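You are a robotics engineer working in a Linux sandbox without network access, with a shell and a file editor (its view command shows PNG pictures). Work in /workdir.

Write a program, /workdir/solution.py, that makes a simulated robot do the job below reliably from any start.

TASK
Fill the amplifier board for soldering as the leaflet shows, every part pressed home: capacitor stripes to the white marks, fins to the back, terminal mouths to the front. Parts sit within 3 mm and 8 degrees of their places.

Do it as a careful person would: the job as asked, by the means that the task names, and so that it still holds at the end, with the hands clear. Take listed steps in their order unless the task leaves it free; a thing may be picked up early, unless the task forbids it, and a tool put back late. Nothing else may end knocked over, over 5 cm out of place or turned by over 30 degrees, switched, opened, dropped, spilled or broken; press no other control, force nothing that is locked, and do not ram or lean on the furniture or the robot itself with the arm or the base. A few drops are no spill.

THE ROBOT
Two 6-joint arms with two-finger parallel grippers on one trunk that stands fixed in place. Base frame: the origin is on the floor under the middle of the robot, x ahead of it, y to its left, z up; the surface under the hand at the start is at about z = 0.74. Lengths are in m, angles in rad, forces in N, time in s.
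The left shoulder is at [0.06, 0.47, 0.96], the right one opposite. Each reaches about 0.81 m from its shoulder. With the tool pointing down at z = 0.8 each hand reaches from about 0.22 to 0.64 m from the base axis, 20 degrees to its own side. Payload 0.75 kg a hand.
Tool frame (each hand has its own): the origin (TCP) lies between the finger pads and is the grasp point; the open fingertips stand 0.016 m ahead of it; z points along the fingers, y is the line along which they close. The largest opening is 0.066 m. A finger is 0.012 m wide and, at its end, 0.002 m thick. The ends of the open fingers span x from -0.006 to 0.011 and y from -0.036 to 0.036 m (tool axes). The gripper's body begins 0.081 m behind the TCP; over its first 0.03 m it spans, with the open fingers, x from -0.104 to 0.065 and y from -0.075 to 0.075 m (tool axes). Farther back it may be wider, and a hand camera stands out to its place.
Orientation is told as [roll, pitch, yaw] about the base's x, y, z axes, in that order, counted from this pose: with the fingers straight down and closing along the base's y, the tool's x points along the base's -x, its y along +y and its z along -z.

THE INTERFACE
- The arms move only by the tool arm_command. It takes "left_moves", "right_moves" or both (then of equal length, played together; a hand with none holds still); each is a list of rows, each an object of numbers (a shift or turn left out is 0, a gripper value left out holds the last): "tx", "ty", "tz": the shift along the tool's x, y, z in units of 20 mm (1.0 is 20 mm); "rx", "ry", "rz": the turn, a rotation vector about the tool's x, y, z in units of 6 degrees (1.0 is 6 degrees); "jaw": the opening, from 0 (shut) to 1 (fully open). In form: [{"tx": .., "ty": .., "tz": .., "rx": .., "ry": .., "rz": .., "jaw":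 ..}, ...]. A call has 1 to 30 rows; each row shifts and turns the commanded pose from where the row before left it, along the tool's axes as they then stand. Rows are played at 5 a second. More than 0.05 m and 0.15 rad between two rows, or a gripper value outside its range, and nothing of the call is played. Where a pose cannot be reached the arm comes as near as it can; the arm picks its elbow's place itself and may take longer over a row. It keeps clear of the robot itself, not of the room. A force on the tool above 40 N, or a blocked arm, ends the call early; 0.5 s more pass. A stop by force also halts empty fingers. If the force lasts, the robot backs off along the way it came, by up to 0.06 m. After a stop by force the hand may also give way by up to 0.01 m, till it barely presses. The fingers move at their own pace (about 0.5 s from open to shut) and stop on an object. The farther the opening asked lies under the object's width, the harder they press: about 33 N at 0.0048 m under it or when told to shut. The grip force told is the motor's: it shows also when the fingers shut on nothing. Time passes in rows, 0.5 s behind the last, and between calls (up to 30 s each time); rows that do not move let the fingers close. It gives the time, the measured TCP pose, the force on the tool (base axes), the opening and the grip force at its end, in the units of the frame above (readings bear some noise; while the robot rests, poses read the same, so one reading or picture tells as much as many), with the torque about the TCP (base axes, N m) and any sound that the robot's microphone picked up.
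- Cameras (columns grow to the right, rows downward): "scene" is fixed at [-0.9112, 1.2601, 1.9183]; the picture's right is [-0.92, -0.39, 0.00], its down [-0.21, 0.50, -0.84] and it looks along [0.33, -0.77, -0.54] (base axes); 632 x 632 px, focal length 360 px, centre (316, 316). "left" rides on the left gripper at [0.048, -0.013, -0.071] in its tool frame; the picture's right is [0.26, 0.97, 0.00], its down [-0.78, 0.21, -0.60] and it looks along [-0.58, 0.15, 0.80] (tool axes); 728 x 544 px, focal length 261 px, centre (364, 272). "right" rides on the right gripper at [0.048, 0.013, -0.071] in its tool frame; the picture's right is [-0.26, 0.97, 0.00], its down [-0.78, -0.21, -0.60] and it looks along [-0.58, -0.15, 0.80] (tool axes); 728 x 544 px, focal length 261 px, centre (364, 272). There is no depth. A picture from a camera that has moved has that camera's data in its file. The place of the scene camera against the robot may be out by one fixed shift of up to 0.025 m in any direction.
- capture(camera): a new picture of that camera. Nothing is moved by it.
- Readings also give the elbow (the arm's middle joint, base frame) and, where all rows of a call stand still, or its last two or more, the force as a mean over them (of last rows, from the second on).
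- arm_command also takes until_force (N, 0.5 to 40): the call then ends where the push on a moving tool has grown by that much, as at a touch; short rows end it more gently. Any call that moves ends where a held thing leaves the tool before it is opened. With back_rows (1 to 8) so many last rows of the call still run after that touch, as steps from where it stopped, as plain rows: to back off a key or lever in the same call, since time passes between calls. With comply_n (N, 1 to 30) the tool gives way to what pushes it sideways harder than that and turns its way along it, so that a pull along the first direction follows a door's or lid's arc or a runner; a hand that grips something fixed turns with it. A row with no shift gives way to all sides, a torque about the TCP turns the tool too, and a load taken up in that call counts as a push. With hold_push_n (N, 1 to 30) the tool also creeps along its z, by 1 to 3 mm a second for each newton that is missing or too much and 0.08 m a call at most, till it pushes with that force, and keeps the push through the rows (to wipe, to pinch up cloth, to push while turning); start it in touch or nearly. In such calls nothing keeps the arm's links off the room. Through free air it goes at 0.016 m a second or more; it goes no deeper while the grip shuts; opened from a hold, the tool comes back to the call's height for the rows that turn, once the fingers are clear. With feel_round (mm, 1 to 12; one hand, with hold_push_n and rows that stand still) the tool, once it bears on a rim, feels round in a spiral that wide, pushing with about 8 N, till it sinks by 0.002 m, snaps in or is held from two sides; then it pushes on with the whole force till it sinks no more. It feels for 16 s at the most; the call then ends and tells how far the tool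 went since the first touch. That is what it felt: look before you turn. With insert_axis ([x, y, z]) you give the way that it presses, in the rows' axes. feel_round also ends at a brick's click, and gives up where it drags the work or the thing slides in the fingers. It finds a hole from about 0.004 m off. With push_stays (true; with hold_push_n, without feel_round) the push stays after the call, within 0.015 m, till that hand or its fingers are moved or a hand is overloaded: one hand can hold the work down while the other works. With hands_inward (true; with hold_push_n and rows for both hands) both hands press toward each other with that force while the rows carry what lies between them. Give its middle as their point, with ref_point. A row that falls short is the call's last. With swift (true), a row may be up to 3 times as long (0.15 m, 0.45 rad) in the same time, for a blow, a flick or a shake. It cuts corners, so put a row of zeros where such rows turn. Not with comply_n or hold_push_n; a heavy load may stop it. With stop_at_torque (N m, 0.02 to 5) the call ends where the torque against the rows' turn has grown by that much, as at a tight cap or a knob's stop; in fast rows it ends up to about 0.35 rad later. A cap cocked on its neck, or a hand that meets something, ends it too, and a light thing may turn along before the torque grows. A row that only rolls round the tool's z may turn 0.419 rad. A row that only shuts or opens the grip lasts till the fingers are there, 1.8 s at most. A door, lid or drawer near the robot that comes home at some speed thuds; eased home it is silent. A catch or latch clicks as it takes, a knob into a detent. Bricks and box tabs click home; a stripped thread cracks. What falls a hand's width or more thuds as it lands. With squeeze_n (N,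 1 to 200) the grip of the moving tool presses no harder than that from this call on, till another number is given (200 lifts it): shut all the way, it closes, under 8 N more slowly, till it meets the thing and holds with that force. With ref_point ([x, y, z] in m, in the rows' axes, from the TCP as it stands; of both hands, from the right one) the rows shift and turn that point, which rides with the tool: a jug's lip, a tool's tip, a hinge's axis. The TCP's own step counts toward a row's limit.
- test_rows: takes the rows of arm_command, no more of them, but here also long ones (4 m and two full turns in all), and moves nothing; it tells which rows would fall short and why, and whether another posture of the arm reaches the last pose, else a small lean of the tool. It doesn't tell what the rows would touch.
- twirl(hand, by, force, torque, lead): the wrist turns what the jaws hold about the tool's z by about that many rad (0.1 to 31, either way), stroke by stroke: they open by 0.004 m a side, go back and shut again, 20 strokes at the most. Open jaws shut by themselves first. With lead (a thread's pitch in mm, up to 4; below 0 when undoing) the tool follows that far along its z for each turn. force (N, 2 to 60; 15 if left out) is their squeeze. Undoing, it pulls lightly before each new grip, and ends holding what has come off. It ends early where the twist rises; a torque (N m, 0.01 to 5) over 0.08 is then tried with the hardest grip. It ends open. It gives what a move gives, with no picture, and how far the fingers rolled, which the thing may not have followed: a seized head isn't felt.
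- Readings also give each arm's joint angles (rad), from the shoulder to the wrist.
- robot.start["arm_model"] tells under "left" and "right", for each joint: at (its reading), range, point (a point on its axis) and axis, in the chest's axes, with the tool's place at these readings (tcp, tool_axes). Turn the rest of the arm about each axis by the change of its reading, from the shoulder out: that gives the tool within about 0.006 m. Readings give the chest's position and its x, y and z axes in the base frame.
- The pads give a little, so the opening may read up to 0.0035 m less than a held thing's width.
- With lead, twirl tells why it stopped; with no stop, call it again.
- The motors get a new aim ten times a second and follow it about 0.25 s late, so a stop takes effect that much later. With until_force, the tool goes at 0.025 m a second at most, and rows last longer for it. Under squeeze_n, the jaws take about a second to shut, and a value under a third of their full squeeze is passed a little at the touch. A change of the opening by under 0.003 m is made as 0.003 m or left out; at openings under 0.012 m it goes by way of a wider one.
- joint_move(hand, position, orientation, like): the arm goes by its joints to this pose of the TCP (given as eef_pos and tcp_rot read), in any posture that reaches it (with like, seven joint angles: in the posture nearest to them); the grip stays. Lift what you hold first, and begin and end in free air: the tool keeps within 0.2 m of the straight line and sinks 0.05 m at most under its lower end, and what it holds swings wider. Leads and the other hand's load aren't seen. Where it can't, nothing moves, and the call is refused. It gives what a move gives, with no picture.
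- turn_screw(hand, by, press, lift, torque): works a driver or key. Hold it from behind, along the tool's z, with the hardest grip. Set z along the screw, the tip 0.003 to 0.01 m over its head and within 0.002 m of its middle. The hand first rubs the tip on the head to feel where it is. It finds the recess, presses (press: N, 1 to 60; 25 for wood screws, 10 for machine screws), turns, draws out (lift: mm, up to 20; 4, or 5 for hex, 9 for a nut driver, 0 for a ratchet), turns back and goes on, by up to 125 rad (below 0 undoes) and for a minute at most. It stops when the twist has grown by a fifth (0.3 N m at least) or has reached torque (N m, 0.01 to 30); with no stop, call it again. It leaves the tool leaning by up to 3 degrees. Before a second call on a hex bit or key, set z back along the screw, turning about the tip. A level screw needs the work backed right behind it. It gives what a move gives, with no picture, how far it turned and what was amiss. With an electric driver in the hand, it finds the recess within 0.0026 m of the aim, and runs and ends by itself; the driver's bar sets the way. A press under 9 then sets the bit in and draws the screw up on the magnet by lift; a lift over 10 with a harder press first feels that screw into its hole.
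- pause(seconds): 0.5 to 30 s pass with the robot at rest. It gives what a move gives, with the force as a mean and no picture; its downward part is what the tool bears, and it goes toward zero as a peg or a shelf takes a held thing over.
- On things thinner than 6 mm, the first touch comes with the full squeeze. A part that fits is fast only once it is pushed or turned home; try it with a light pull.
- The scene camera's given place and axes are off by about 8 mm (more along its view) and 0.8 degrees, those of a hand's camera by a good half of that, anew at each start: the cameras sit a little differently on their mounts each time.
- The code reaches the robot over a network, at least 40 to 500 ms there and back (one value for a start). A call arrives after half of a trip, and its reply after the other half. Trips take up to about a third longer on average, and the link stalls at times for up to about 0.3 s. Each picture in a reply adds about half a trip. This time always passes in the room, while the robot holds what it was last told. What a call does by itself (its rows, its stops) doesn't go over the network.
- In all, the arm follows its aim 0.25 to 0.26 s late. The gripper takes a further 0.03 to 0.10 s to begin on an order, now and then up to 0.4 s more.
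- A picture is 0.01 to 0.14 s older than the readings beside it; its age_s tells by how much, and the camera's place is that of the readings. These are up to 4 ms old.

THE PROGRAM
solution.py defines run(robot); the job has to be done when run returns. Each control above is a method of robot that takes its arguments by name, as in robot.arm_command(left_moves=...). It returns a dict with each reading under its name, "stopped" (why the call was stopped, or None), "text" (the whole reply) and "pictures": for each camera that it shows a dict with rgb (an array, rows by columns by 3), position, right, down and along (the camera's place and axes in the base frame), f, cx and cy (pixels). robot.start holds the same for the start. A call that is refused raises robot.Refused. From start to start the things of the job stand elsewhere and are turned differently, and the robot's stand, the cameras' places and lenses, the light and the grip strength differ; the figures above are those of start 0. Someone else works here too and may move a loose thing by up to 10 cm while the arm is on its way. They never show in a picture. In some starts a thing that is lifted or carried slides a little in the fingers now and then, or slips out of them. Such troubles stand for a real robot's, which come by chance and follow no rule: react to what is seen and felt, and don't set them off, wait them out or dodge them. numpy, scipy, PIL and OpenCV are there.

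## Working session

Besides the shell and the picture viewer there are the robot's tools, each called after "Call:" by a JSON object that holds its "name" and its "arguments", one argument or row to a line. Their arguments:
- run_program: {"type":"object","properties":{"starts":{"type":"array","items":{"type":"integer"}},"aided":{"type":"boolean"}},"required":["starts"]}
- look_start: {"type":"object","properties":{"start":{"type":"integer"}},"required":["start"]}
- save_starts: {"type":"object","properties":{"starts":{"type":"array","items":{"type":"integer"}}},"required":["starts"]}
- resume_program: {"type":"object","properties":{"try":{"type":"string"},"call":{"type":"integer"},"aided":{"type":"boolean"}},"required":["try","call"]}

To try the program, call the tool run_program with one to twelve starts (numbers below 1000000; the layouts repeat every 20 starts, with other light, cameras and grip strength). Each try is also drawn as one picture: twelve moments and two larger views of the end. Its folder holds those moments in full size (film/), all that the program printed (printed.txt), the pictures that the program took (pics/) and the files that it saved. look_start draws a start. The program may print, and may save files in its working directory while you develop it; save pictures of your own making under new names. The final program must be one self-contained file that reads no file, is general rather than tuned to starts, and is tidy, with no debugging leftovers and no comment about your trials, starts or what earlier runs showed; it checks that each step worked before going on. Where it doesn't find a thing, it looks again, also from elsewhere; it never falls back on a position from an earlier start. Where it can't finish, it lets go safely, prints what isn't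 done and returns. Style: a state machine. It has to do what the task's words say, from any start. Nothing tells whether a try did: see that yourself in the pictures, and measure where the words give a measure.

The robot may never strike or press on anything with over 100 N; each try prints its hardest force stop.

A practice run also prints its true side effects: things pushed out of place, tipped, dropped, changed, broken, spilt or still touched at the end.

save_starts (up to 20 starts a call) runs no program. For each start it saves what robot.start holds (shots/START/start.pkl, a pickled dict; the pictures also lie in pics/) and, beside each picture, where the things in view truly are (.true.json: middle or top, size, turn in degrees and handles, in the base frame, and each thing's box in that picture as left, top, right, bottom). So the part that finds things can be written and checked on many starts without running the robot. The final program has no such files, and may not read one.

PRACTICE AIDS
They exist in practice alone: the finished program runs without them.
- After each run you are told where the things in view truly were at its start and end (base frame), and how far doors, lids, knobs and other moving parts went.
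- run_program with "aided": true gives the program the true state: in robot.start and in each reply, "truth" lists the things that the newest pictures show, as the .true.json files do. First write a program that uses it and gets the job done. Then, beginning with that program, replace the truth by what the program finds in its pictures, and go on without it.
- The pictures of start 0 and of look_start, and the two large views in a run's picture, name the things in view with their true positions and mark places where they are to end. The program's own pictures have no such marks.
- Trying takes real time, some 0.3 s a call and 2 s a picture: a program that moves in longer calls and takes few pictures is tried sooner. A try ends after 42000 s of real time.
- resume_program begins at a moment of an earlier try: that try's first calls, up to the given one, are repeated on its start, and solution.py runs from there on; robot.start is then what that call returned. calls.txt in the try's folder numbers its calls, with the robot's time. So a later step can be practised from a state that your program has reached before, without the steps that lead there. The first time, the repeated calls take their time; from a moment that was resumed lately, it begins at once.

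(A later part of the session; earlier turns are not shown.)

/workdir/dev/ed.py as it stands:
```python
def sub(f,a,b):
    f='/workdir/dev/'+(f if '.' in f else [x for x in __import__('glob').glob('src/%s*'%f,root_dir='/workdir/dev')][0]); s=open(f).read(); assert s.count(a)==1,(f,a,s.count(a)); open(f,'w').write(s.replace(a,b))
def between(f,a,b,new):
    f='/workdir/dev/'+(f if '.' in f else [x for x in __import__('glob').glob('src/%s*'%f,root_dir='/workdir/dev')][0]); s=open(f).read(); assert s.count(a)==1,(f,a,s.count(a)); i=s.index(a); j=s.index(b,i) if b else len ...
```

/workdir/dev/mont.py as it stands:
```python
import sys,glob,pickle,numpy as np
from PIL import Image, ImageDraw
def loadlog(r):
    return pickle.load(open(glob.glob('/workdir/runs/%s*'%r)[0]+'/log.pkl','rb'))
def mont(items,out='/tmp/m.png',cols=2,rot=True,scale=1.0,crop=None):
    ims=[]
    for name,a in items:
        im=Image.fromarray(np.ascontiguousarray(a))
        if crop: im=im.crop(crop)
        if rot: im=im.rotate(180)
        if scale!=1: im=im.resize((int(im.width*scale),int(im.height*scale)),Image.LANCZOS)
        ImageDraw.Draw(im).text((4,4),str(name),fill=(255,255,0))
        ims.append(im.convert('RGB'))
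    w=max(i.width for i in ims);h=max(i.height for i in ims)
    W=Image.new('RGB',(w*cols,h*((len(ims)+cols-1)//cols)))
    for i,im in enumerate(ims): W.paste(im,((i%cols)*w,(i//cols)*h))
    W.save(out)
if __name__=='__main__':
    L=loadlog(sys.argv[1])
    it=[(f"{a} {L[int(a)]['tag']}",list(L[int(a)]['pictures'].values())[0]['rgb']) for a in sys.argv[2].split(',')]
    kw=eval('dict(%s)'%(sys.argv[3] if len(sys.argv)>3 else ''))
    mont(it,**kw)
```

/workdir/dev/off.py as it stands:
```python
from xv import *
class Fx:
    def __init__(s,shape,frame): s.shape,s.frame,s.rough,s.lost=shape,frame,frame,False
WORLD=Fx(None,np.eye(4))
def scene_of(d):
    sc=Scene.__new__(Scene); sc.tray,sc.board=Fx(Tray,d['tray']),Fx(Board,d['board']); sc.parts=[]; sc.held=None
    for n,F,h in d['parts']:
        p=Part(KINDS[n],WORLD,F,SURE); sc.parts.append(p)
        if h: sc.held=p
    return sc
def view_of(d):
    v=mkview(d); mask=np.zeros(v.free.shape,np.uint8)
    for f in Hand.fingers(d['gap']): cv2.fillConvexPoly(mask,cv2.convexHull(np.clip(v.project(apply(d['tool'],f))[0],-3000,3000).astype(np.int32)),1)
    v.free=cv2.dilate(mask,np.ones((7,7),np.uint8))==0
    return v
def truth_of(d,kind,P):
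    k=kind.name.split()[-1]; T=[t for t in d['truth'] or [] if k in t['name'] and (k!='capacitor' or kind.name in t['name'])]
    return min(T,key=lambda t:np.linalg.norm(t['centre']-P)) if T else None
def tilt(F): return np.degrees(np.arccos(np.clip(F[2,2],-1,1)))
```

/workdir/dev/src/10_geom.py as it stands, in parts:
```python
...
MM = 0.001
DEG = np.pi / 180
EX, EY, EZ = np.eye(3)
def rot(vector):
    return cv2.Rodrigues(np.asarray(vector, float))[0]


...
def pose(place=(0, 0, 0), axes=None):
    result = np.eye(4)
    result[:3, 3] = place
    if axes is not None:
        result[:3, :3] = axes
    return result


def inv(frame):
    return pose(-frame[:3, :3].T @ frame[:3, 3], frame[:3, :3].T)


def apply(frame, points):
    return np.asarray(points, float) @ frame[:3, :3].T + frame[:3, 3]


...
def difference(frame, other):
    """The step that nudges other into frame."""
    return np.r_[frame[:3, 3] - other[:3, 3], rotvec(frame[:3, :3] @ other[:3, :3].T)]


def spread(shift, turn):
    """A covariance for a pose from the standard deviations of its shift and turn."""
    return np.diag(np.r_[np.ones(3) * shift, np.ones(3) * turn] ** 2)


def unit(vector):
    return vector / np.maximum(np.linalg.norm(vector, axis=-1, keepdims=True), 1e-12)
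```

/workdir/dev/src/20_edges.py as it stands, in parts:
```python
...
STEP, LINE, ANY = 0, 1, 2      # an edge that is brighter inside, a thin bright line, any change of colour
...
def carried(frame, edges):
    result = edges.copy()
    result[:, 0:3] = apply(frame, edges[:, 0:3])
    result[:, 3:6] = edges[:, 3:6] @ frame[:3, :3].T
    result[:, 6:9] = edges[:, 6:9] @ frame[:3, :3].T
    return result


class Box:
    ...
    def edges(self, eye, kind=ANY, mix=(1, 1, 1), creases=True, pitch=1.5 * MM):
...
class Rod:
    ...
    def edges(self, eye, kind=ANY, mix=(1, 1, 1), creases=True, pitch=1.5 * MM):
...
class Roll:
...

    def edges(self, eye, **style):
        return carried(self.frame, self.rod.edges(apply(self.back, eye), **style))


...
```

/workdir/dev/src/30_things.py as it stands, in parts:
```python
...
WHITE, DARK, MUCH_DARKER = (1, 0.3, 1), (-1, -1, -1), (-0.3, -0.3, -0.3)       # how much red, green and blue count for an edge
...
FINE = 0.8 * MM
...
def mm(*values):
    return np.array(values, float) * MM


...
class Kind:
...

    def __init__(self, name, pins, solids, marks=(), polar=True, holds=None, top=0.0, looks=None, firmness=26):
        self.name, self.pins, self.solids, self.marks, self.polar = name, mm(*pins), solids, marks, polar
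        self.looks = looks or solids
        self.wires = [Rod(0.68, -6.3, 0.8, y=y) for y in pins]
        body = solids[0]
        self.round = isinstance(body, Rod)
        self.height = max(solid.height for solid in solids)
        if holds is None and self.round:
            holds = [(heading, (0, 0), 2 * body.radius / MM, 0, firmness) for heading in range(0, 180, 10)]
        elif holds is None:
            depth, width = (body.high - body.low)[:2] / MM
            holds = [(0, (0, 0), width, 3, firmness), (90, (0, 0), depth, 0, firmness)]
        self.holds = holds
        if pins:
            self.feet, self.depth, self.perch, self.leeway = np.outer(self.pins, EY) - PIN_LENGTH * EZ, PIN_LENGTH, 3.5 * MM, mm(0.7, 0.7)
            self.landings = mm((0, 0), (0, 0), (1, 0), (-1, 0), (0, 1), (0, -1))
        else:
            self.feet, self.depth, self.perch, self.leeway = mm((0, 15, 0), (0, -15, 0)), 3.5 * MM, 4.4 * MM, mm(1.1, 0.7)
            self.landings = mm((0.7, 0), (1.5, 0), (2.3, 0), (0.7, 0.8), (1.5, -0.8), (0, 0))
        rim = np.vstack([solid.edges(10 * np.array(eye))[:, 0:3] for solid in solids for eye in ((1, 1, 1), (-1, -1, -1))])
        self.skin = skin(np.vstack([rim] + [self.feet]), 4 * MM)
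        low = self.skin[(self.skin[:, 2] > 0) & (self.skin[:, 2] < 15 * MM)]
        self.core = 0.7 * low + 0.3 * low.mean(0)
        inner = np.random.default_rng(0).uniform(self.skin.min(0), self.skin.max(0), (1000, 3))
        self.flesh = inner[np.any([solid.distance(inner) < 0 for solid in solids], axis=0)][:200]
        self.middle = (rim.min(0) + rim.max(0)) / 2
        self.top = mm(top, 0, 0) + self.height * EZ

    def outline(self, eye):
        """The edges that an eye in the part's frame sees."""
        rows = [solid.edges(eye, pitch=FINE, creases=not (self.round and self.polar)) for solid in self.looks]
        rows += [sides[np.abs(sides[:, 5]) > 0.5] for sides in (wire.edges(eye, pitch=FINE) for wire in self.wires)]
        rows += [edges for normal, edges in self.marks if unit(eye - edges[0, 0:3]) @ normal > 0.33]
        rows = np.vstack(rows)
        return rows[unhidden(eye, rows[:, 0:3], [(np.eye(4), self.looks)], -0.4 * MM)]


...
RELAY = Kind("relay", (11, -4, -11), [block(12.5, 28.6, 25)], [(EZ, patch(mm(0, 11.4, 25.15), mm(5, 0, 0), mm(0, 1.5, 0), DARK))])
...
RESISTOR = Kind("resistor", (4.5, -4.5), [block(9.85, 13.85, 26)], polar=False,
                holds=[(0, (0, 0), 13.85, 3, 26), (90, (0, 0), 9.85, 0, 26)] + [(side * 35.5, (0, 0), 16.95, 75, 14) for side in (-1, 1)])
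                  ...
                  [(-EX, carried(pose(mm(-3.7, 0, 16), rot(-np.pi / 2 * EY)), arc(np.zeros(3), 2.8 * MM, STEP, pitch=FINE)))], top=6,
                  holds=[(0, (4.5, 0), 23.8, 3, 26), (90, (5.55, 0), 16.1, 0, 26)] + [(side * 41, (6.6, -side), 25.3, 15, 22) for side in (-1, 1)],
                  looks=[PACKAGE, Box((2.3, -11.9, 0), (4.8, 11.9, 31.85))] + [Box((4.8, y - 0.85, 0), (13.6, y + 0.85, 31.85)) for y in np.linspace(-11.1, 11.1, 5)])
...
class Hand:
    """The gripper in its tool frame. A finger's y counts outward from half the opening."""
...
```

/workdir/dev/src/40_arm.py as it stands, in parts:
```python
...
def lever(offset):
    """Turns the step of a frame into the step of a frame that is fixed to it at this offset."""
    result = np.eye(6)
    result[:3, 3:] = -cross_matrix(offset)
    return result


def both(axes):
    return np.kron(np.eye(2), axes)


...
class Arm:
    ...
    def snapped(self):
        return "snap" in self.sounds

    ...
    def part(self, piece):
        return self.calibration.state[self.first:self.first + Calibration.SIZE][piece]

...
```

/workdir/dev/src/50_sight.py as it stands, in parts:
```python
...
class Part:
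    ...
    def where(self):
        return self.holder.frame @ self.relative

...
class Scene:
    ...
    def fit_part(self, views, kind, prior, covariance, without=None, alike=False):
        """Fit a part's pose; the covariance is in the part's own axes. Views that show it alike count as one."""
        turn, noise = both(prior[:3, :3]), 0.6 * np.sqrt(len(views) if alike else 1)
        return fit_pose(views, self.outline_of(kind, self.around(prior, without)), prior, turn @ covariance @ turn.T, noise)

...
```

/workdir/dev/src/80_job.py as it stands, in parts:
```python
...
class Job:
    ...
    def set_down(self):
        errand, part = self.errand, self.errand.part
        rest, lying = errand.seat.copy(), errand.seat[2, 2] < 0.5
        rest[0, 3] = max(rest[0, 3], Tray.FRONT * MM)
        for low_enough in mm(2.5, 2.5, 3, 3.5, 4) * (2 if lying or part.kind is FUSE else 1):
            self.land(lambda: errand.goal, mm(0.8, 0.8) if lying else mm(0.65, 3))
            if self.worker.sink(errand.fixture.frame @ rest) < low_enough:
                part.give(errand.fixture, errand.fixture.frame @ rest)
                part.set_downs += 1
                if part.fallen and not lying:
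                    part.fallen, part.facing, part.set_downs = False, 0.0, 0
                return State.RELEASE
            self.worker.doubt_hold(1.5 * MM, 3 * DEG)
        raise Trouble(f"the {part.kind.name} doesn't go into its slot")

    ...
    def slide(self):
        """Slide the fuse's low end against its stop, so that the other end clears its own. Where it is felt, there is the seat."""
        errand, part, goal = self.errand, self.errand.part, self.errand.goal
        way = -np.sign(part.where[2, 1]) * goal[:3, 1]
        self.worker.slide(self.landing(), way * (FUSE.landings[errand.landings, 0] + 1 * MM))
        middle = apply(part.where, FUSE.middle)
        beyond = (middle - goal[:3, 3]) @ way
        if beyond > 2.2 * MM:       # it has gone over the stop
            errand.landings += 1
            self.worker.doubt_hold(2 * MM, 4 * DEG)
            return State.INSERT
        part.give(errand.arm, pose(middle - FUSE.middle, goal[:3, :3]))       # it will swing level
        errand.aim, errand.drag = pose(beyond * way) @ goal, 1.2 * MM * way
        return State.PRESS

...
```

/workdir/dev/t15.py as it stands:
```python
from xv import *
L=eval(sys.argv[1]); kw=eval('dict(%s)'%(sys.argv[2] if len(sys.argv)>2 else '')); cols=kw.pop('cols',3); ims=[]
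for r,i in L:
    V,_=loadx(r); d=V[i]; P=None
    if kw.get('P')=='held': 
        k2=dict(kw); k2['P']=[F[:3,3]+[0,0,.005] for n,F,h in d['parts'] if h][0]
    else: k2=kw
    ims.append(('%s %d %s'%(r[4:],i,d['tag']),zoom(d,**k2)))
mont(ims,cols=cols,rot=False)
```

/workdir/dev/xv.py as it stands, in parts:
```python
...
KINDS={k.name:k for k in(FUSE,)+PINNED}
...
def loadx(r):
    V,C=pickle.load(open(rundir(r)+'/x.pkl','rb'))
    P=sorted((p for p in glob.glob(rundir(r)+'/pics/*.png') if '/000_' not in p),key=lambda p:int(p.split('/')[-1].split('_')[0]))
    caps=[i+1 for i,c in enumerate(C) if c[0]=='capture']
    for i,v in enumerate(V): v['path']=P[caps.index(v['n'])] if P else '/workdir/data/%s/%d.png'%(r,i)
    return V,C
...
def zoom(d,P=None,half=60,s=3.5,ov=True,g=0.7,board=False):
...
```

```bash
cd /workdir/dev && sed -n 76,86p ../runs/032_start332/log.txt | sed 's/  */ /g; s/fit \([0-9./]\{9\}\)[0-9./]* /\1 /' | cut -c1-150; grep -h -A12 "^relay.*-> \[" ../runs/032_start*/log.txt | grep -E "^relay.*-> \[|sink" | sed 's/  */ /g; s/relay \[[^]]*\] \[[^]]*\]//; s/ call.*//' | tr '\n' ' ' | sed 's/right/\nright/g' | cut -c1-150; grep -n "TROUBLE" -B5 -A3 ../runs/032_start330/log.txt | sed 's/  */ /g; s/fit \([0-9./]\{9\}\)[0-9./]* /\1 /' | cut -c1-150; ./py t15.py "[('032_start332',i) for i in (68,70,71,72,73,74)]" "half=70,s=2"
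```

```text
 grasp v63 0.00/0.73 mv 0.8 0.55/0.55 [-0.3 0.3 0.7] [-0.8 -0.7 -0.5] gap 11.8 ([0.561, -0.281], 90.0, 0, 0.79)
 carry v64 0.75/0.75 mv 0.5 0.44/0.43 [ 0.5 -0.4 -1. ] [ 1.5 -0. 0.5] gap 11.8 ([0.533, -0.118], -91.0, 1, 0.827)
 inser v65 0.74/0.73 mv 0.3 0.49/0.46 [0.1 0.1 0. ] [-0.2 0.3 -0.1] gap 11.8 ([0.532, -0.115], -91.0, 1, 0.804)
 land [-0.2 0.6 6.7] calls 13 1.2/1.2/0.7
 inse 5:0.3,-0.1,4.7(7) 10:0.3,-0.2,3.5(14) 14:-0.0,-0.3,2.6(20) 18:0.1,-0.3,-0.5(21)S
 relea v66 0.71/0.74 mv 0.6 0.65/0.64 [-0.8 -1.9 2.4] [-2.6 1.4 0.1] gap 20.8 ([0.531, -0.115], -90.0, 0, 0.785)
relay [ 43. -112.] [ 75.8 -279.9] right hd -0 ln -6 h 9 -> [ 0. -305.] call 354 t 932
 appro v67 0.72/0.71 mv 0.6 0.68/0.58 [-0.9 0. -0.3] [ 0.1 1.3 -0.4] gap 44.8 ([0.64, -0.28], 90.0, 0, 0.758)
 grasp v68 0.66/0.68 mv 0.1 0.59/0.59 [ 0.4 0.3 -1.1] [-0.7 -2.3 0.4] gap 27.8 ([0.637, -0.281], 90.0, 1, 0.79)
 carry v69 0.00/0.77 mv 0.5 0.48/0.48 [2.3 0. 1.4] [ 0.1 8.5 -0.1] gap 27.8 ([0.563, -0.306], -90.0, 2, 0.793)
 set_d v70 0.00/0.75 mv 0.1 0.71/0.66 [-0. -0.1 0. ] [0.1 0. 0.1] gap 27.8 ([0.566, -0.304], -89.0, 7, 0.776)
 
right hd -0 ln -6 h 9 -> [ 0. -305.]  sink [ 1. 1.2 -0.5]  
right hd -0 ln -9 h 9 -> [ 0. -305.]  sink [ 1.1 0.6 -0.2]  
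right hd -0 ln -9 h 9 -> [ 0. -305.]  sink [-0.1 0.4 -1. ]  
right hd -0 ln -9 h 9 -> [ 0. -305.]  sink [ 0.7 1.6 -0.8]  
right hd -0 ln -9 h 9 -> [ 0. -305.]  sink [1.9 0.1 9.4]  sink [-0.6 0.4 -1.4]  
right hd -0 ln -9 h 9 -> [ 0. -305.]  sink [ 0.4 1. -0.9]  
right hd -0 ln -9 h 9 -> [ 0. -305.]  sink [ 0. 1.2 -0.3]  
right hd -0 ln -9 h 9 -> [ 0. -305.]  sink [ 0.1 -0.4 -0.8]  
right hd -0 ln -9 h 9 -> [ 0. -305.]  sink [-0.3 -0.9 -0.8]  
right hd -0 ln -6 h 9 -> [ 0. -305.]  sink [1.3 0.4 5.7]  sink [1.5 0.9 6.9]  
right FALLEN h179 l-31 s-0 / h-1 l60 s-0 -> [ -75. -205.]  sink [-0.2 1.1 -1. ]  
right FALLEN h-91 l-30 s-3 / h-1 l60 s-0 -> [ 75. -255.]  
right FALLEN h-91 l-31 s-2 / h-1 l60 s-0 -> [ -75. -205.]  
right FALLEN h-91 l-28 s5 / h-1 l60 s-0 -> [ -75. -205.]  
right FALLEN h91 l31 s-0 / h-91 l-60 s0 -> [ 0. -305.]  sink [ 0.7 0.2 -0.5]  
right hd -90 ln -0 h 9 -> [ 0. -305.]  sink [ 0.7 -0.5 -1.3]  
right hd -0 ln -9 h 9 -> [ 0. -305.]  sink [ 0.1 0.1 -0.4]  
right hd -0 ln -9 h 9 -> [ 0. -305.]  sink [-0.2 -0.3 1. ] 
161- carry v123 0.86/0.87 mv 0.8 0.54/0.54 [ 0. 0. -0.] [0.2 0.1 0.1] gap 24.1 ([0.621, -0.021], -91.0, 0, 0.823)
162- inser v124 0.81/0.85 mv 0.5 0.53/0.52 [-0. -0. 0.1] [-0.1 0. -0.1] gap 24.1 ([0.618, -0.017], -90.0, 0, 0.803)
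163- land [0.1 0.2 5.9] calls 21 1.1/1.0/1.8/0.2
164- inse 5:0.5,-0.2,5.5(8) 10:0.3,-0.6,4.9(14) 14:-0.8,-1.1,0.4(20) 18:-1.2,-1.1,0.2(22) 22:-4.1,-0.8,-6.0(24)
165- press v125 0.30/0.71 mv 0.7 0.24/0.24 [-0.9 1.5 -0.9] [33.6 17.9 27.9] gap 15.1 ([0.62, -0.02], -140.0, 31, 0.786)
166: TROUBLE INSERT a pose is out of reach call 786
167- RECOVER -> CARRY 788 home 16
168- carry v126 0.78/0.52 mv 0.3 0.22/0.21 [-3.1 -0.1 -3.7] [ 0.9 10.7 2.3] gap 15.1 ([0.414, -0.002], -96.0, 11, 0.797)
169: TROUBLE CARRY the transistor is held so that the hand has no room at its seat call 790
170- RECOVER -> CARRY 792 home 16
171- carry v127 0.99/0.79 mv 0.6 0.38/0.42 [ 0.7 0. -0.8] [-0.2 2.1 -0. ] gap 15.1 ([0.486, -0.202], 2.0, 90, 0.813)
172- set_d v128 0.00/0.75 mv 0.4 0.41/0.44 [-2.2 -0.1 2.4] [-1.1 -6.1 -1.1] gap 15.1 ([0.489, -0.203], 27.0, 88, 0.779)
```

View /tmp/m.png

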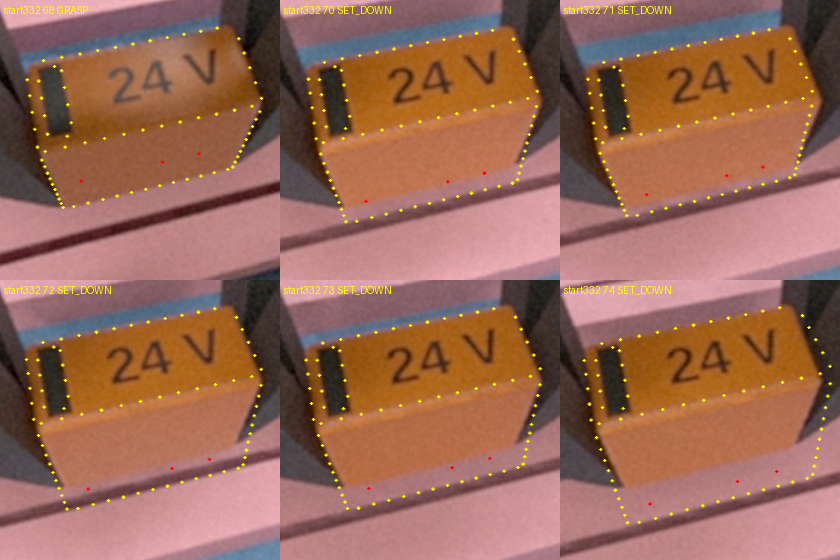

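```bash
cd /workdir/dev && sed -n '158,160p;173,190p' ../runs/032_start330/log.txt | sed 's/  */ /g; s/fit \([0-9./]\{9\}\)[0-9./]* /\1 /' | cut -c1-150; grep -h -A8 "^transistor.*board" ../runs/0{29,32}_start*/log.txt | grep -E "^transistor.*board|  inse |TROUBLE|push hd" | sed 's/  */ /g; s/transistor \[ 41. \([^]]*\)\] \[[^]]*\]/@\1/; s/ -> board call.*//' | tr '\n' ' ' | sed 's/@/\n/g' | grep -E "hd -?(41|139)" | cut -c1-170
```

```text
transistor [ 41. -20.] [-155.1 39.7] right hd 41 ln 39 h 13 -> board call 739 t 1560
 appro v121 0.66/0.64 mv 0.7 0.64/0.16 [-0.3 -0.6 0.2] [-0.2 0.2 -0.6] gap 41.4 ([0.414, 0.039], -90.0, 0, 0.745)
 grasp v122 0.65/0.67 mv 0.3 0.54/0.54 [0.1 0.2 0.2] [-0.4 0.7 -0.1] gap 24.1 ([0.413, 0.037], -91.0, 1, 0.779)
 land [0.3 1.5 7. ] calls 3 1.5
 sink [0.9 1.2 1.3]
 relea v129 0.99/0.78 mv 0.4 0.44/0.37 [-1.9 0.3 -1.6] [ 0. 2.2 -0.6] gap 24.1 ([0.489, -0.199], 20.0, 90, 0.765)
transistor [ 41. -20.] [ -71.4 -188.8] right hd -90 ln -30 h 9 -> [ 0. -355.] call 805 t 1702
 appro v130 0.45/0.73 mv 0.2 0.38/0.18 [ 0.8 -0.1 2.6] [ 2.3 -2.4 -0.4] gap 24.1 ([0.489, -0.199], 20.0, 90, 0.765)
 grasp v131 0.48/0.74 mv 0.3 0.60/0.60 [-0.1 0.3 1.4] [-0.4 2.1 0.6] gap 15.1 ([0.493, -0.198], -136.0, 91, 0.813)
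 carry v132 0.00/0.83 mv 0.2 0.58/0.58 [ 0.1 -0. -0.1] [-0.1 -0. 0.1] gap 15.1 ([0.569, -0.357], -90.0, 1, 0.791)
 set_d v133 0.00/0.79 mv 0.8 0.57/0.55 [ 0. 0. -0.] [ 0. 0. -0.1] gap 15.1 ([0.57, -0.355], -90.0, 0, 0.775)
 land [-0.5 -0.5 4.8] calls 5 0.7
 sink [ 0.9 -0.5 1.2]
 relea v134 0.00/0.84 mv 0.4 0.53/0.17 [ 0.3 -0.4 0.3] [-0.2 0.4 0.5] gap 24.1 ([0.571, -0.356], -90.0, 0, 0.758)
transistor [ 41. -20.] [ 75.4 -209.9] right hd 41 ln 45 h 17 -> board call 833 t 1743
 appro v135 0.66/0.85 mv 0.9 0.68/0.14 [-0.3 -0.1 0.5] [-0.2 0.6 -1.1] gap 41.1 ([0.645, -0.21], -90.0, 0, 0.758)
 grasp v136 0.68/0.85 mv 1.0 0.55/0.55 [ 0.4 0.3 -0.2] [-0.1 0.4 0. ] gap 24.3 ([0.646, -0.212], -90.0, 1, 0.799)
 carry v137 0.87/0.86 mv 0.4 0.54/0.55 [-0. -0. 0.1] [-0.3 0.3 -0. ] gap 24.1 ([0.618, -0.018], -89.0, 0, 0.825)
 inser v138 0.82/0.84 mv 0.4 0.53/0.52 [-0. -0. 0.] [-0.2 -0.1 -0.1] gap 24.1 ([0.618, -0.019], -89.0, 0, 0.803)
 land [-0. 0.1 6.9] calls 3 0.1
 inse 5:0.5,-0.0,4.6(9) 10:0.8,-0.0,0.3(14)S
-20. right hd 41 ln 39 h 13  inse 5:0.8,-0.3,4.3(9) 10:0.5,-0.5,3.1(14) 14:0.4,-0.6,2.4(18) 18:0.2,-0.7,-0.8(21)S 
-20. right hd 41 ln 45 h 17  inse 5:-0.3,-0.1,5.3(8) 10:-0.2,-0.5,3.4(15) 14:0.3,-0.4,2.6(18) 18:0.1,-0.3,-0.3(21)S 
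-20. right hd 41 ln 42 h 17  inse 5:0.2,0.2,4.7(8) 10:-0.2,0.1,2.2(13) 14:-0.1,-0.1,-0.5(17)S 
-20. right hd 41 ln 39 h 13  inse 5:0.9,-0.1,5.1(7) 10:1.0,-0.2,4.8(14) 
-20. right hd 41 ln 45 h 17  inse 5:0.0,-0.2,5.5(10) 10:0.7,-0.1,3.3(16) 14:0.8,-0.1,-0.1(16)S 
-20. right hd 41 ln 39 h 13  inse 5:0.8,0.2,5.4(9) 10:0.7,0.1,3.5(14) 14:0.2,0.2,1.5(15) 18:-0.4,0.1,-0.6(21)S 
-20. right hd 41 ln 39 h 13  inse 5:-0.3,-0.3,3.8(11) 10:-0.3,-0.3,2.3(12) 14:-0.2,-0.3,-0.1(18)S 
-20. right hd 41 ln 39 h 13  inse 5:0.5,0.0,3.3(10) 10:0.1,-0.3,0.9(11) 14:0.1,-0.4,-0.5(17)S 
-20. right hd 41 ln 45 h 17  inse 5:-0.2,-0.1,6.1(10) 10:0.5,-0.1,4.2(14) 14:0.2,-0.2,3.1(18) 18:-0.3,-0.2,-0.1(23)S 
-20. right hd 41 ln 39 h 13  inse 5:0.2,-0.3,5.8(8) 10:0.1,-0.2,4.1(13) 14:-0.1,-0.6,1.5(16) 18:-0.7,-0.4,-0.9(21)S 
-20. right hd 41 ln 45 h 17 
-20. right hd 41 ln 39 h 13  inse 5:0.7,-0.3,4.9(9) 10:0.5,-0.2,3.9(13) 14:0.7,-0.4,2.5(18) 18:0.2,-0.1,-0.9(22)S 
-20. right hd 41 ln 42 h 17  inse 5:0.1,0.4,6.1(6) 10:-0.2,0.5,5.0(14) 14:-1.3,0.6,-0.7(15)S 
-20. right hd 41 ln 39 h 13  inse 5:0.3,-0.3,5.0(10) 10:0.4,-0.3,3.5(13) 14:0.3,-0.5,-0.4(15)S 
-20. right hd 41 ln 42 h 17  inse 5:1.2,0.1,3.9(10) 10:0.4,0.1,-0.3(15)S 
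-20. right hd 41 ln 39 h 13  inse 5:-0.1,-0.1,5.2(8) 10:-0.2,-0.3,-0.1(11)S 
-20. right hd 41 ln 39 h 13  inse 5:0.2,-0.2,5.6(7) 10:0.1,-0.4,3.6(13) 14:0.0,-0.2,-0.2(16)S 
-20. right hd 41 ln 39 h 13  inse 5:1.1,0.0,4.1(11) 10:0.8,-0.4,3.1(15) 14:0.3,-0.1,0.4(16)S 
-20. right hd 41 ln 39 h 13  inse 5:0.2,-0.4,5.2(9) 10:0.3,-0.3,4.4(15) 14:0.4,-0.2,3.0(17) 18:0.3,0.0,0.6(18) 22:-0.1,0.0,-0.9(28) 
-20. right hd 41 ln 45 h 17  inse 5:-0.4,-0.1,5.7(11) 10:-0.6,0.0,3.8(15) 14:-0.7,0.0,2.9(17) 18:-1.4,-0.2,0.1(22)S 
-20. right hd 41 ln 39 h 13  inse 5:0.5,-0.2,5.5(8) 10:0.3,-0.6,4.9(14) 14:-0.8,-1.1,0.4(20) 18:-1.2,-1.1,0.2(22) 22:-4.1,-0.8,-6.0(24)  TROUBLE INSERT a pose is out of r
-20. right hd 41 ln 45 h 17  inse 5:0.5,-0.0,4.6(9) 10:0.8,-0.0,0.3(14)S 
-20. right hd 41 ln 39 h 13  inse 5:0.3,-0.0,4.9(9) 10:0.2,0.0,3.2(15) 14:-0.2,-0.1,-0.3(16)S 
-20. right hd 41 ln 39 h 13  inse 5:0.5,0.1,3.9(9) 10:0.6,-0.0,2.4(13) 14:0.4,0.0,-1.0(17)S 
-20. right hd 41 ln 39 h 13  inse 5:0.3,-0.2,5.7(8) 10:1.0,-0.5,4.4(15) 14:0.8,-0.4,2.6(17) 18:-0.2,-0.4,-1.5(18)S 
-20. right hd 41 ln 39 h 13  inse 5:-0.5,0.0,6.8(10) 10:0.0,-0.3,4.6(16) 14:0.4,-0.4,4.2(20) 18:0.7,-0.4,2.8(24) 22:0.7,-0.5,2.2(27) 
```

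```bash
cd /workdir/dev && sed -n 30,149p src/20_edges.py; cat xv.py | head -30
```

```text
        grid = pixels.astype(np.float32).reshape(len(pixels), -1, 2)
        return cv2.remap(self.rgb, grid, None, cv2.INTER_LINEAR, borderMode=cv2.BORDER_REPLICATE).reshape(pixels.shape[:-1] + (3,))


def edge_points(points, along, inward, kind, mix=(1, 1, 1)):
    """Rows of: point, direction, inner side, colour mix that shows the edge, kind."""
    rows = np.empty((len(points), 13))
    rows[:, 0:3], rows[:, 3:6], rows[:, 6:9], rows[:, 9:12], rows[:, 12] = points, along, inward, unit(np.array(mix, float)), kind
    return rows


def segment(start, end, inward, kind, mix=(1, 1, 1), pitch=1.5 * MM):
    start, end = np.array(start, float), np.array(end, float)
    count = max(1, int(round(np.linalg.norm(end - start) / pitch)) - 1)
    share = (np.arange(count) + 1) / (count + 1)
    return edge_points(start + share[:, None] * (end - start), unit(end - start), inward, kind, mix)


def arc(centre, radius, kind, mix=(1, 1, 1), span=(0, 2 * np.pi), pitch=1.5 * MM):
    count = max(4, int(radius * (span[1] - span[0]) / pitch))
    angle = span[0] + (np.arange(count) + 0.5) / count * (span[1] - span[0])
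    outward = np.c_[np.cos(angle), np.sin(angle), np.zeros(count)]
    return edge_points(centre + radius * outward, np.cross(EZ, outward), -outward, kind, mix)


def rectangle(centre, size, kind, mix=(1, 1, 1), pitch=1.5 * MM):
    a, b = EX * size[0] / 2, EY * size[1] / 2
    return np.vstack([segment(centre + p - q, centre + p + q, -unit(p), kind, mix, pitch)
                      for p, q in ((a, b), (-a, b), (b, a), (-b, a))])


def carried(frame, edges):
    result = edges.copy()
    result[:, 0:3] = apply(frame, edges[:, 0:3])
    result[:, 3:6] = edges[:, 3:6] @ frame[:3, :3].T
    result[:, 6:9] = edges[:, 6:9] @ frame[:3, :3].T
    return result


class Box:
    """An upright box between two corners."""

    def __init__(self, low, high):
        self.low, self.high = np.minimum(low, high) * MM, np.maximum(low, high) * MM
        self.height, self.reach = self.high[2], np.abs([self.low, self.high]).max()
        self.corners = np.array(list(product(*zip(self.low, self.high))))

    def distance(self, points):
        beyond = np.maximum(self.low - points, points - self.high)
        return np.linalg.norm(np.maximum(beyond, 0), axis=1) + np.minimum(beyond.max(1), 0)

    def hides(self, eye, points, grow):
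        ray = points - eye
        ray = np.where(np.abs(ray) < 1e-9, 1e-9, ray)
        a, b = (self.low - grow - eye) / ray, (self.high + grow - eye) / ray
        near, far = np.minimum(a, b).max(1), np.maximum(a, b).min(1)
        return (near < far) & (near < 1) & (far > 0)

    def edges(self, eye, kind=ANY, mix=(1, 1, 1), creases=True, pitch=1.5 * MM):
        rows, corner = [np.empty((0, 13))], (self.low, self.high)
        for along in range(3):
            i, j = (along + 1) % 3, (along + 2) % 3
            for si, sj in ((0, 0), (0, 1), (1, 0), (1, 1)):
                start = self.low.copy()
                start[i], start[j] = corner[si][i], corner[sj][j]
                end = start.copy()
                end[along] = self.high[along]
                facing = int((eye[i] > start[i]) == si) + int((eye[j] > start[j]) == sj)
                inward = np.eye(3)[i] * (1 - 2 * si) + np.eye(3)[j] * (1 - 2 * sj)
                if facing == 1:
                    rows.append(segment(start, end, inward, kind, mix, pitch))
                elif facing == 2 and creases:
                    rows.append(segment(start, end, np.eye(3)[i] * (1 - 2 * si) - np.eye(3)[j] * (1 - 2 * sj), ANY, pitch=pitch))
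        return np.vstack(rows)


class Rod:
    """An upright cylinder."""

    def __init__(self, radius, bottom, top, x=0.0, y=0.0):
        self.radius, self.bottom, self.top, self.axis = radius * MM, bottom * MM, top * MM, np.array([x, y, 0.0]) * MM
        self.height, self.reach = self.top, max(self.radius + np.abs(self.axis).max(), self.top, -self.bottom)

    def distance(self, points):
        beyond = np.c_[np.hypot(*(points - self.axis)[:, :2].T) - self.radius, np.maximum(self.bottom - points[:, 2], points[:, 2] - self.top)]
        return np.linalg.norm(np.maximum(beyond, 0), axis=1) + np.minimum(beyond.max(1), 0)

    def hides(self, eye, points, grow):
        ray, start = points - eye, eye - self.axis
        a, b = (ray[:, :2] ** 2).sum(1) + 1e-12, ray[:, :2] @ start[:2]
        root = b * b - a * (start[:2] @ start[:2] - max(self.radius + grow, 0) ** 2)
        half = np.sqrt(np.maximum(root, 0))
        rise = np.where(np.abs(ray[:, 2]) < 1e-9, 1e-9, ray[:, 2])
        p, q = (self.bottom - grow - eye[2]) / rise, (self.top + grow - eye[2]) / rise
        near, far = np.maximum((-b - half) / a, np.minimum(p, q)), np.minimum((half - b) / a, np.maximum(p, q))
        return (root > 0) & (near < far) & (near < 1) & (far > 0)

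    def edges(self, eye, kind=ANY, mix=(1, 1, 1), creases=True, pitch=1.5 * MM):
        toward = eye - self.axis
        facing = np.arctan2(toward[1], toward[0])
        half = np.arccos(min(1.0, self.radius / np.linalg.norm(toward[:2])))
        near, far = (facing - half, facing + half), (facing + half, facing - half + 2 * np.pi)
        rows = []
        for side in near:
            outward = np.array([np.cos(side), np.sin(side), 0])
            foot = self.axis + self.radius * outward
            rows.append(segment(foot + self.bottom * EZ, foot + self.top * EZ, -outward, kind, mix, pitch))
        for height, up in ((self.top, 1), (self.bottom, -1)):
            centre = self.axis + height * EZ
            if (eye[2] - height) * up > 0:
                rows.append(arc(centre, self.radius, kind, mix, far, pitch))
                if creases:
                    rows.append(arc(centre, self.radius, ANY, span=near, pitch=pitch))
            else:
                rim = arc(centre, self.radius, kind, mix, near, pitch)
                rim[:, 6:9] = -up * EZ
                rows.append(rim)
        return np.vstack(rows)


from core import *
import sys,glob,pickle
KINDS={k.name:k for k in(FUSE,)+PINNED}
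def rundir(r): return '/workdir/runs/'+r
def loadx(r):
    V,C=pickle.load(open(rundir(r)+'/x.pkl','rb'))
    P=sorted((p for p in glob.glob(rundir(r)+'/pics/*.png') if '/000_' not in p),key=lambda p:int(p.split('/')[-1].split('_')[0]))
    caps=[i+1 for i,c in enumerate(C) if c[0]=='capture']
    for i,v in enumerate(V): v['path']=P[caps.index(v['n'])] if P else '/workdir/data/%s/%d.png'%(r,i)
    return V,C
def rgb(d): return np.array(Image.open(d['path']).convert('RGB'))
def mkview(d): return View(dict(rgb=rgb(d),f=d['f'],cx=364,cy=272),d['camera'])
def zoom(d,P=None,half=60,s=3.5,ov=True,g=0.7,board=False):
    v=mkview(d); P=apply(d['tool'],mm(0,0,15)) if P is None else P
    u,w=v.project(np.array(P))[0]; M=np.array([[-s,0,s*u+half*s],[0,-s,s*w+half*s]]); n=int(2*half*s)
    im=((cv2.warpAffine(rgb(d),M,(n,n),flags=cv2.INTER_CUBIC)/255)**g*255).astype(np.uint8)
    def dots(Q,c):
        for p in v.project(Q)[0]@M[:,:2].T+M[:,2]:
            if np.abs(p).max()<1e4: cv2.circle(im,(int(p[0]*4),int(p[1]*4)),4,c,-1,cv2.LINE_AA,2)
    if ov:
        for name,F,held in d['parts']:
            if np.linalg.norm(F[:3,3]-P)>0.07: continue
            k=KINDS[name]; dots(apply(F,k.outline(apply(inv(F),v.camera[:3,3]))[::3,:3]),(255,255,0))
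            dots(apply(F,np.array([[0,y,-PIN_LENGTH] for y in k.pins]).reshape(-1,3)),(255,0,0))
    if board:
        for b in Board.solids[3:]: dots(apply(d['board'],b.edges(apply(inv(d['board']),v.camera[:3,3]))[:,:3]),(0,255,255))
    return im
if __name__=='__main__':
    V,_=loadx(sys.argv[1]); sel=eval(sys.argv[2]) if len(sys.argv)>2 else range(len(V)); kw=eval('dict(%s)'%(sys.argv[3] if len(sys.argv)>3 else ''))
    cols=kw.pop('cols',4); mont([('%d %s'%(i,V[i]['tag']),zoom(V[i],**kw)) for i in sel],cols=cols,rot=False)
```

```bash
cd /workdir/dev && cat > /tmp/e.py <<'EOF'
from ed import *
sub('20',"unit(np.array(mix, float)), kind","np.divide(mix, max(np.linalg.norm(mix), 1)), kind")
sub('30',"top=0.0, looks=None, firmness=26):","top=0.0, looks=None, hue=None, firmness=26):")
sub('30',"        self.looks = looks or solids\n","        self.looks, self.rim = looks or solids, (STEP, hue) if hue else (ANY, WHITE)\n")
sub('30',"solid.edges(eye, pitch=FINE, creases","solid.edges(eye, *self.rim, pitch=FINE, creases")
sub('20',"""    def edges(self, eye, **style):
        return carried(self.frame, self.rod.edges(apply(self.back, eye), **style))""","""    def edges(self, eye, *rim, **style):
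        return carried(self.frame, self.rod.edges(apply(self.back, eye), *rim, **style))""")
sub('30',"25.3, 15, 22)","25.3, 15, 18)")
sub('80',"""                if part.fallen and not lying:
                    part.fallen, part.facing, part.set_downs = False, 0.0, 0
""","""                if part.fallen and not lying:
                    part.facing, part.set_downs = 0.0, 0
                part.fallen = lying
""")
sub('30',"mm((0.7, 0), (1.5, 0), (2.3, 0), (0.7, 0.8), (1.5, -0.8), (0, 0))","mm((0.5, 0), (0.1, 0), (0.5, 0.6), (1.5, 0), (1, -0.8), (2.3, 0))")
sub('80',"if beyond > 2.2 * MM:       # it has gone over the stop","if not errand.arm.snapped() and (beyond > 2.2 * MM or beyond < -0.75 * MM and errand.landings < 2):     # over the stop, or stuck short of it")
EOF
./py /tmp/e.py; cat core.py; cat > t.py <<'EOF'
from off import *
kind=KINDS[sys.argv[1]]; rims=[(ANY,WHITE)]+[(STEP,h) for h in eval(sys.argv[2])]; E=[]
for f in sorted(glob.glob('/workdir/runs/032*/log.txt')):
    r=f.split('/')[3]; V,_=loadx(r)
    for i,d in enumerate(V):
        sc=scene_of(d); p=sc.held
        if p and p.kind is kind and d['tag'] in('GRASP','CARRY','SET_DOWN','INSERT'):
            t=truth_of(d,kind,p.where[:3,3])
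            if not t or t['tilt']>30 or np.linalg.norm(t['centre']-p.where[:3,3])>.04: continue
            v=view_of(d); rel=inv(d['tool'])@p.where; row=[]
            for kind.rim in rims:
                res=[]
                for a in(0,-9,9):
                    R=pose(Hand.PAD,rot(a*DEG*EY))@pose(-Hand.PAD)@rel; S=both(R[:3,:3].T)@lever(R[:3,3]-Hand.PAD); C=S@spread((3*MM,.4*MM,3*MM),(1.5*DEG,5*DEG,1.5*DEG))@S.T
                    res.append(sc.fit_part([v],kind,d['tool']@R,C,p))
                b=max(res,key=lambda x:x.agreement); o=[x.agreement for x in res if np.linalg.norm(difference(x.frame,b.frame)[3:])>3*DEG]
                row+=[b.agreement,abs(tilt(b.frame)-t['tilt']),b.agreement-max(o,default=0)]
            E.append(row)
E=np.array(E); print(len(E)); np.set_printoptions(precision=2,suppress=True,linewidth=200); print(np.percentile(E,[0,10,50,90,100],axis=0))
EOF
./py t.py relay "[(1,0,-1),(.6,.2,-1),(.5,.5,-1),(1,.3,-1)]"
```

```text
import glob,os
_d=os.path.dirname(os.path.abspath(__file__))
for _f in sorted(glob.glob(_d+'/src/*.py')): exec(compile(open(_f).read(),_f,'exec'))
np.set_printoptions(precision=4,suppress=True,linewidth=200)
from mont import *
def pic(d): return list(d['pictures'].values())[0]
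def campose(p): return pose(p['position'],Rotation.from_matrix(np.array([p['right'],p['down'],p['along']]).T).as_matrix())
def toolpose(d,h): return pose(d[h+'_eef_pos'],Rotation.from_euler('xyz',d[h+'_tcp_rot']).as_matrix()@np.diag([-1.,1,-1]))
def overlay(view,edges,scale=2,col=(255,255,0),img=None,crop=None):
    im=cv2.resize(view.rgb.astype(np.uint8),None,fx=scale,fy=scale,interpolation=cv2.INTER_CUBIC) if img is None else img
    if len(edges):
        uv,_=view.project(edges[:,:3])
        for u,v in (uv+0.5)*scale-0.5:
            if abs(u)<1e4 and abs(v)<1e4: cv2.circle(im,(int(round(u*4)),int(round(v*4))),3,col,-1,cv2.LINE_AA,2)
    return im
92
[[ 0.55  0.06  0.    0.34  0.09  0.    0.4   0.13  0.01  0.28  0.06  0.    0.29  0.05  0.  ]
 [ 0.63  0.32  0.02  0.52  0.28  0.07  0.53  0.3   0.11  0.5   0.37  0.09  0.47  0.42  0.05]
 [ 0.73  2.13  0.63  0.67  1.84  0.63  0.65  1.71  0.62  0.63  1.86  0.61  0.65  2.05  0.58]
 [ 0.8   4.65  0.77  0.73  3.57  0.72  0.7   3.99  0.69  0.69  5.36  0.67  0.73  5.29  0.72]
 [ 0.83  8.37  0.82  0.75 17.54  0.75  0.75 15.36  0.75  0.74 15.47  0.7   0.75 14.27  0.75]]
```

```bash
cd /workdir/dev && sed -i 's/            E.append(row)/            E.append(row)\n            if max(row[1::3])>5: print(r[-3:],i,d["tag"][:3],"ln %.0f"%np.degrees(np.arcsin(-d["tool"][2,0])),t["tilt"],np.round(row,2).tolist())/' t.py && ./py t.py relay "[(.8,.1,-1)]"
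```

```text
323 58 SET ln -8 1 [0.77, 5.26, 0.07, 0.68, 0.13, 0.68]
325 55 CAR ln -10 1 [0.8, 4.66, 0.09, 0.7, 15.43, 0.1]
327 61 SET ln -1 9 [0.75, 5.67, 0.75, 0.67, 2.83, 0.0]
328 66 CAR ln -9 2 [0.73, 1.22, 0.01, 0.72, 12.68, 0.11]
328 67 SET ln -9 2 [0.7, 0.06, 0.07, 0.72, 12.54, 0.12]
328 68 SET ln -10 1 [0.71, 0.32, 0.71, 0.71, 12.32, 0.11]
329 51 CAR ln -11 1 [0.82, 5.28, 0.06, 0.66, 0.15, 0.66]
329 52 SET ln -10 0 [0.82, 5.62, 0.04, 0.71, 0.45, 0.71]
330 53 CAR ln -9 1 [0.78, 2.34, 0.01, 0.71, 14.08, 0.07]
332 69 CAR ln -9 2 [0.76, 7.08, 0.06, 0.7, 2.64, 0.7]
332 73 SET ln 2 9 [0.7, 5.52, 0.01, 0.68, 2.78, 0.24]
332 95 SET ln 68 10 [0.6, 8.37, 0.0, 0.39, 0.27, 0.03]
333 55 CAR ln -10 1 [0.8, 4.48, 0.12, 0.68, 13.72, 0.1]
334 54 CAR ln -10 1 [0.71, 0.23, 0.07, 0.76, 5.57, 0.13]
92
[[ 0.55  0.06  0.    0.38  0.08  0.  ]
 [ 0.63  0.32  0.02  0.53  0.24  0.11]
 [ 0.73  2.13  0.63  0.66  1.47  0.64]
 [ 0.8   4.65  0.77  0.72  3.55  0.72]
 [ 0.83  8.37  0.82  0.76 15.43  0.74]]
```

```bash
cd /workdir/dev && sed -i 's/row+=\[b.agreement,abs(tilt(b.frame)-t\[.tilt.\]),b.agreement-max(o,default=0)\]/row+=[b.agreement,abs(tilt(b.frame)-t["tilt"]),abs(tilt(max(res,key=lambda x:x.evidence).frame)-t["tilt"])]/; s/            if max(row.*/            row+=[abs(tilt(p.where)-t["tilt"])]/; s/\[0,10,50,90,100\]/[50,90,97,100]/' t.py && ./py t.py relay "[(.8,.1,-1)]"; for k in "terminal block" resistor coil "medium capacitor" transistor rectifier; do echo -n "$k "; ./py t.py "$k" "[]" | tr -d '\n'; echo; done
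```

```text
92
[[ 0.73  2.13  2.11  0.66  1.47  1.43  1.52]
 [ 0.8   4.65  4.65  0.72  3.55  3.34  3.71]
 [ 0.82  5.63  5.63  0.73 12.96 12.96  6.81]
 [ 0.83  8.37  8.23  0.76 15.43 15.43  8.52]]
terminal block 78[[0.6  0.87 0.87 0.88] [0.65 3.36 3.36 2.52] [0.72 3.91 3.91 2.93] [0.78 4.68 4.68 4.63]]
resistor 167[[ 0.67  1.12  1.15  0.97] [ 0.74  6.21  6.21  3.32] [ 0.77  9.76 10.85 13.82] [ 0.81 13.38 14.05 16.25]]
coil 87[[0.71 0.48 0.48 0.51] [0.78 1.35 1.32 1.4 ] [0.81 1.63 1.68 1.65] [0.83 1.8  1.8  1.89]]
medium capacitor 79[[0.69 0.88 0.73 0.61] [0.78 2.57 2.49 1.76] [0.81 3.87 4.34 2.4 ] [0.82 5.86 5.86 5.32]]
transistor 121[[0.59 0.42 0.42 0.46] [0.68 1.12 1.1  1.02] [0.71 1.89 1.67 1.55] [0.75 2.33 2.27 1.98]]
rectifier 36[[0.61 1.65 1.48 0.52] [0.69 3.67 3.19 1.73] [0.7  4.49 4.28 1.85] [0.75 4.71 4.5  1.91]]
```

```bash
cd /workdir/dev && cat > t1.py <<'EOF'
from off import *
kind=RELAY; kind.rim=(STEP,(.8,.1,-1)); ims=[]
for r,i in(('325',55),('328',67),('330',53)):
    V,_=loadx('032_start'+r); d=V[i]; sc=scene_of(d); p=sc.held; v=view_of(d); rel=inv(d['tool'])@p.where; res=[]
    for a in(0,-9,9):
        R=pose(Hand.PAD,rot(a*DEG*EY))@pose(-Hand.PAD)@rel; S=both(R[:3,:3].T)@lever(R[:3,3]-Hand.PAD); C=S@spread((3*MM,.4*MM,3*MM),(1.5*DEG,5*DEG,1.5*DEG))@S.T
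        res.append(sc.fit_part([v],kind,d['tool']@R,C,p))
    print([(round(x.agreement,2),x.count,round(tilt(x.frame))) for x in res])
    d['parts']=[('relay',max(res,key=lambda x:x.agreement).frame,True)]; ims.append((r,zoom(d,half=70,s=2)))
for f in sorted(glob.glob('/workdir/runs/032*/log.txt')):
    r=f.split('/')[3]; V,_=loadx(r)
    for i,d in enumerate(V):
        sc=scene_of(d); p=sc.held
        if p and p.kind is RESISTOR:
            t=truth_of(d,RESISTOR,p.where[:3,3])
            if abs(tilt(p.where)-t['tilt'])>6: print(r,i,d['tag'],round(tilt(p.where)),t['tilt'],d['gap']); ims.append((r[-3:]+' %d'%i,zoom(d,half=70,s=2)))
mont(ims[:9],cols=3,rot=False)
EOF
./py t1.py
```

```text
[(np.float64(0.6), 106, 1), (np.float64(0.7), 98, 16), (np.float64(0.6), 106, 1)]
[(np.float64(0.61), 118, 2), (np.float64(0.72), 99, 15), (np.float64(0.61), 118, 2)]
[(np.float64(0.64), 106, 2), (np.float64(0.71), 97, 15), (np.float64(0.64), 106, 2)]
032_start328 102 GRASP 15 1 0.0129
032_start328 103 CARRY 1 15 0.0129
032_start328 104 CARRY 0 15 0.0129
032_start328 105 SET_DOWN 0 14 0.0129
032_start328 108 GRASP 15 1 0.0129
032_start328 109 CARRY 1 16 0.0129
032_start328 110 SET_DOWN 0 14 0.0129
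032_start332 160 SET_DOWN 19 3 0.0152
032_start332 161 SET_DOWN 30 23 0.0088
```

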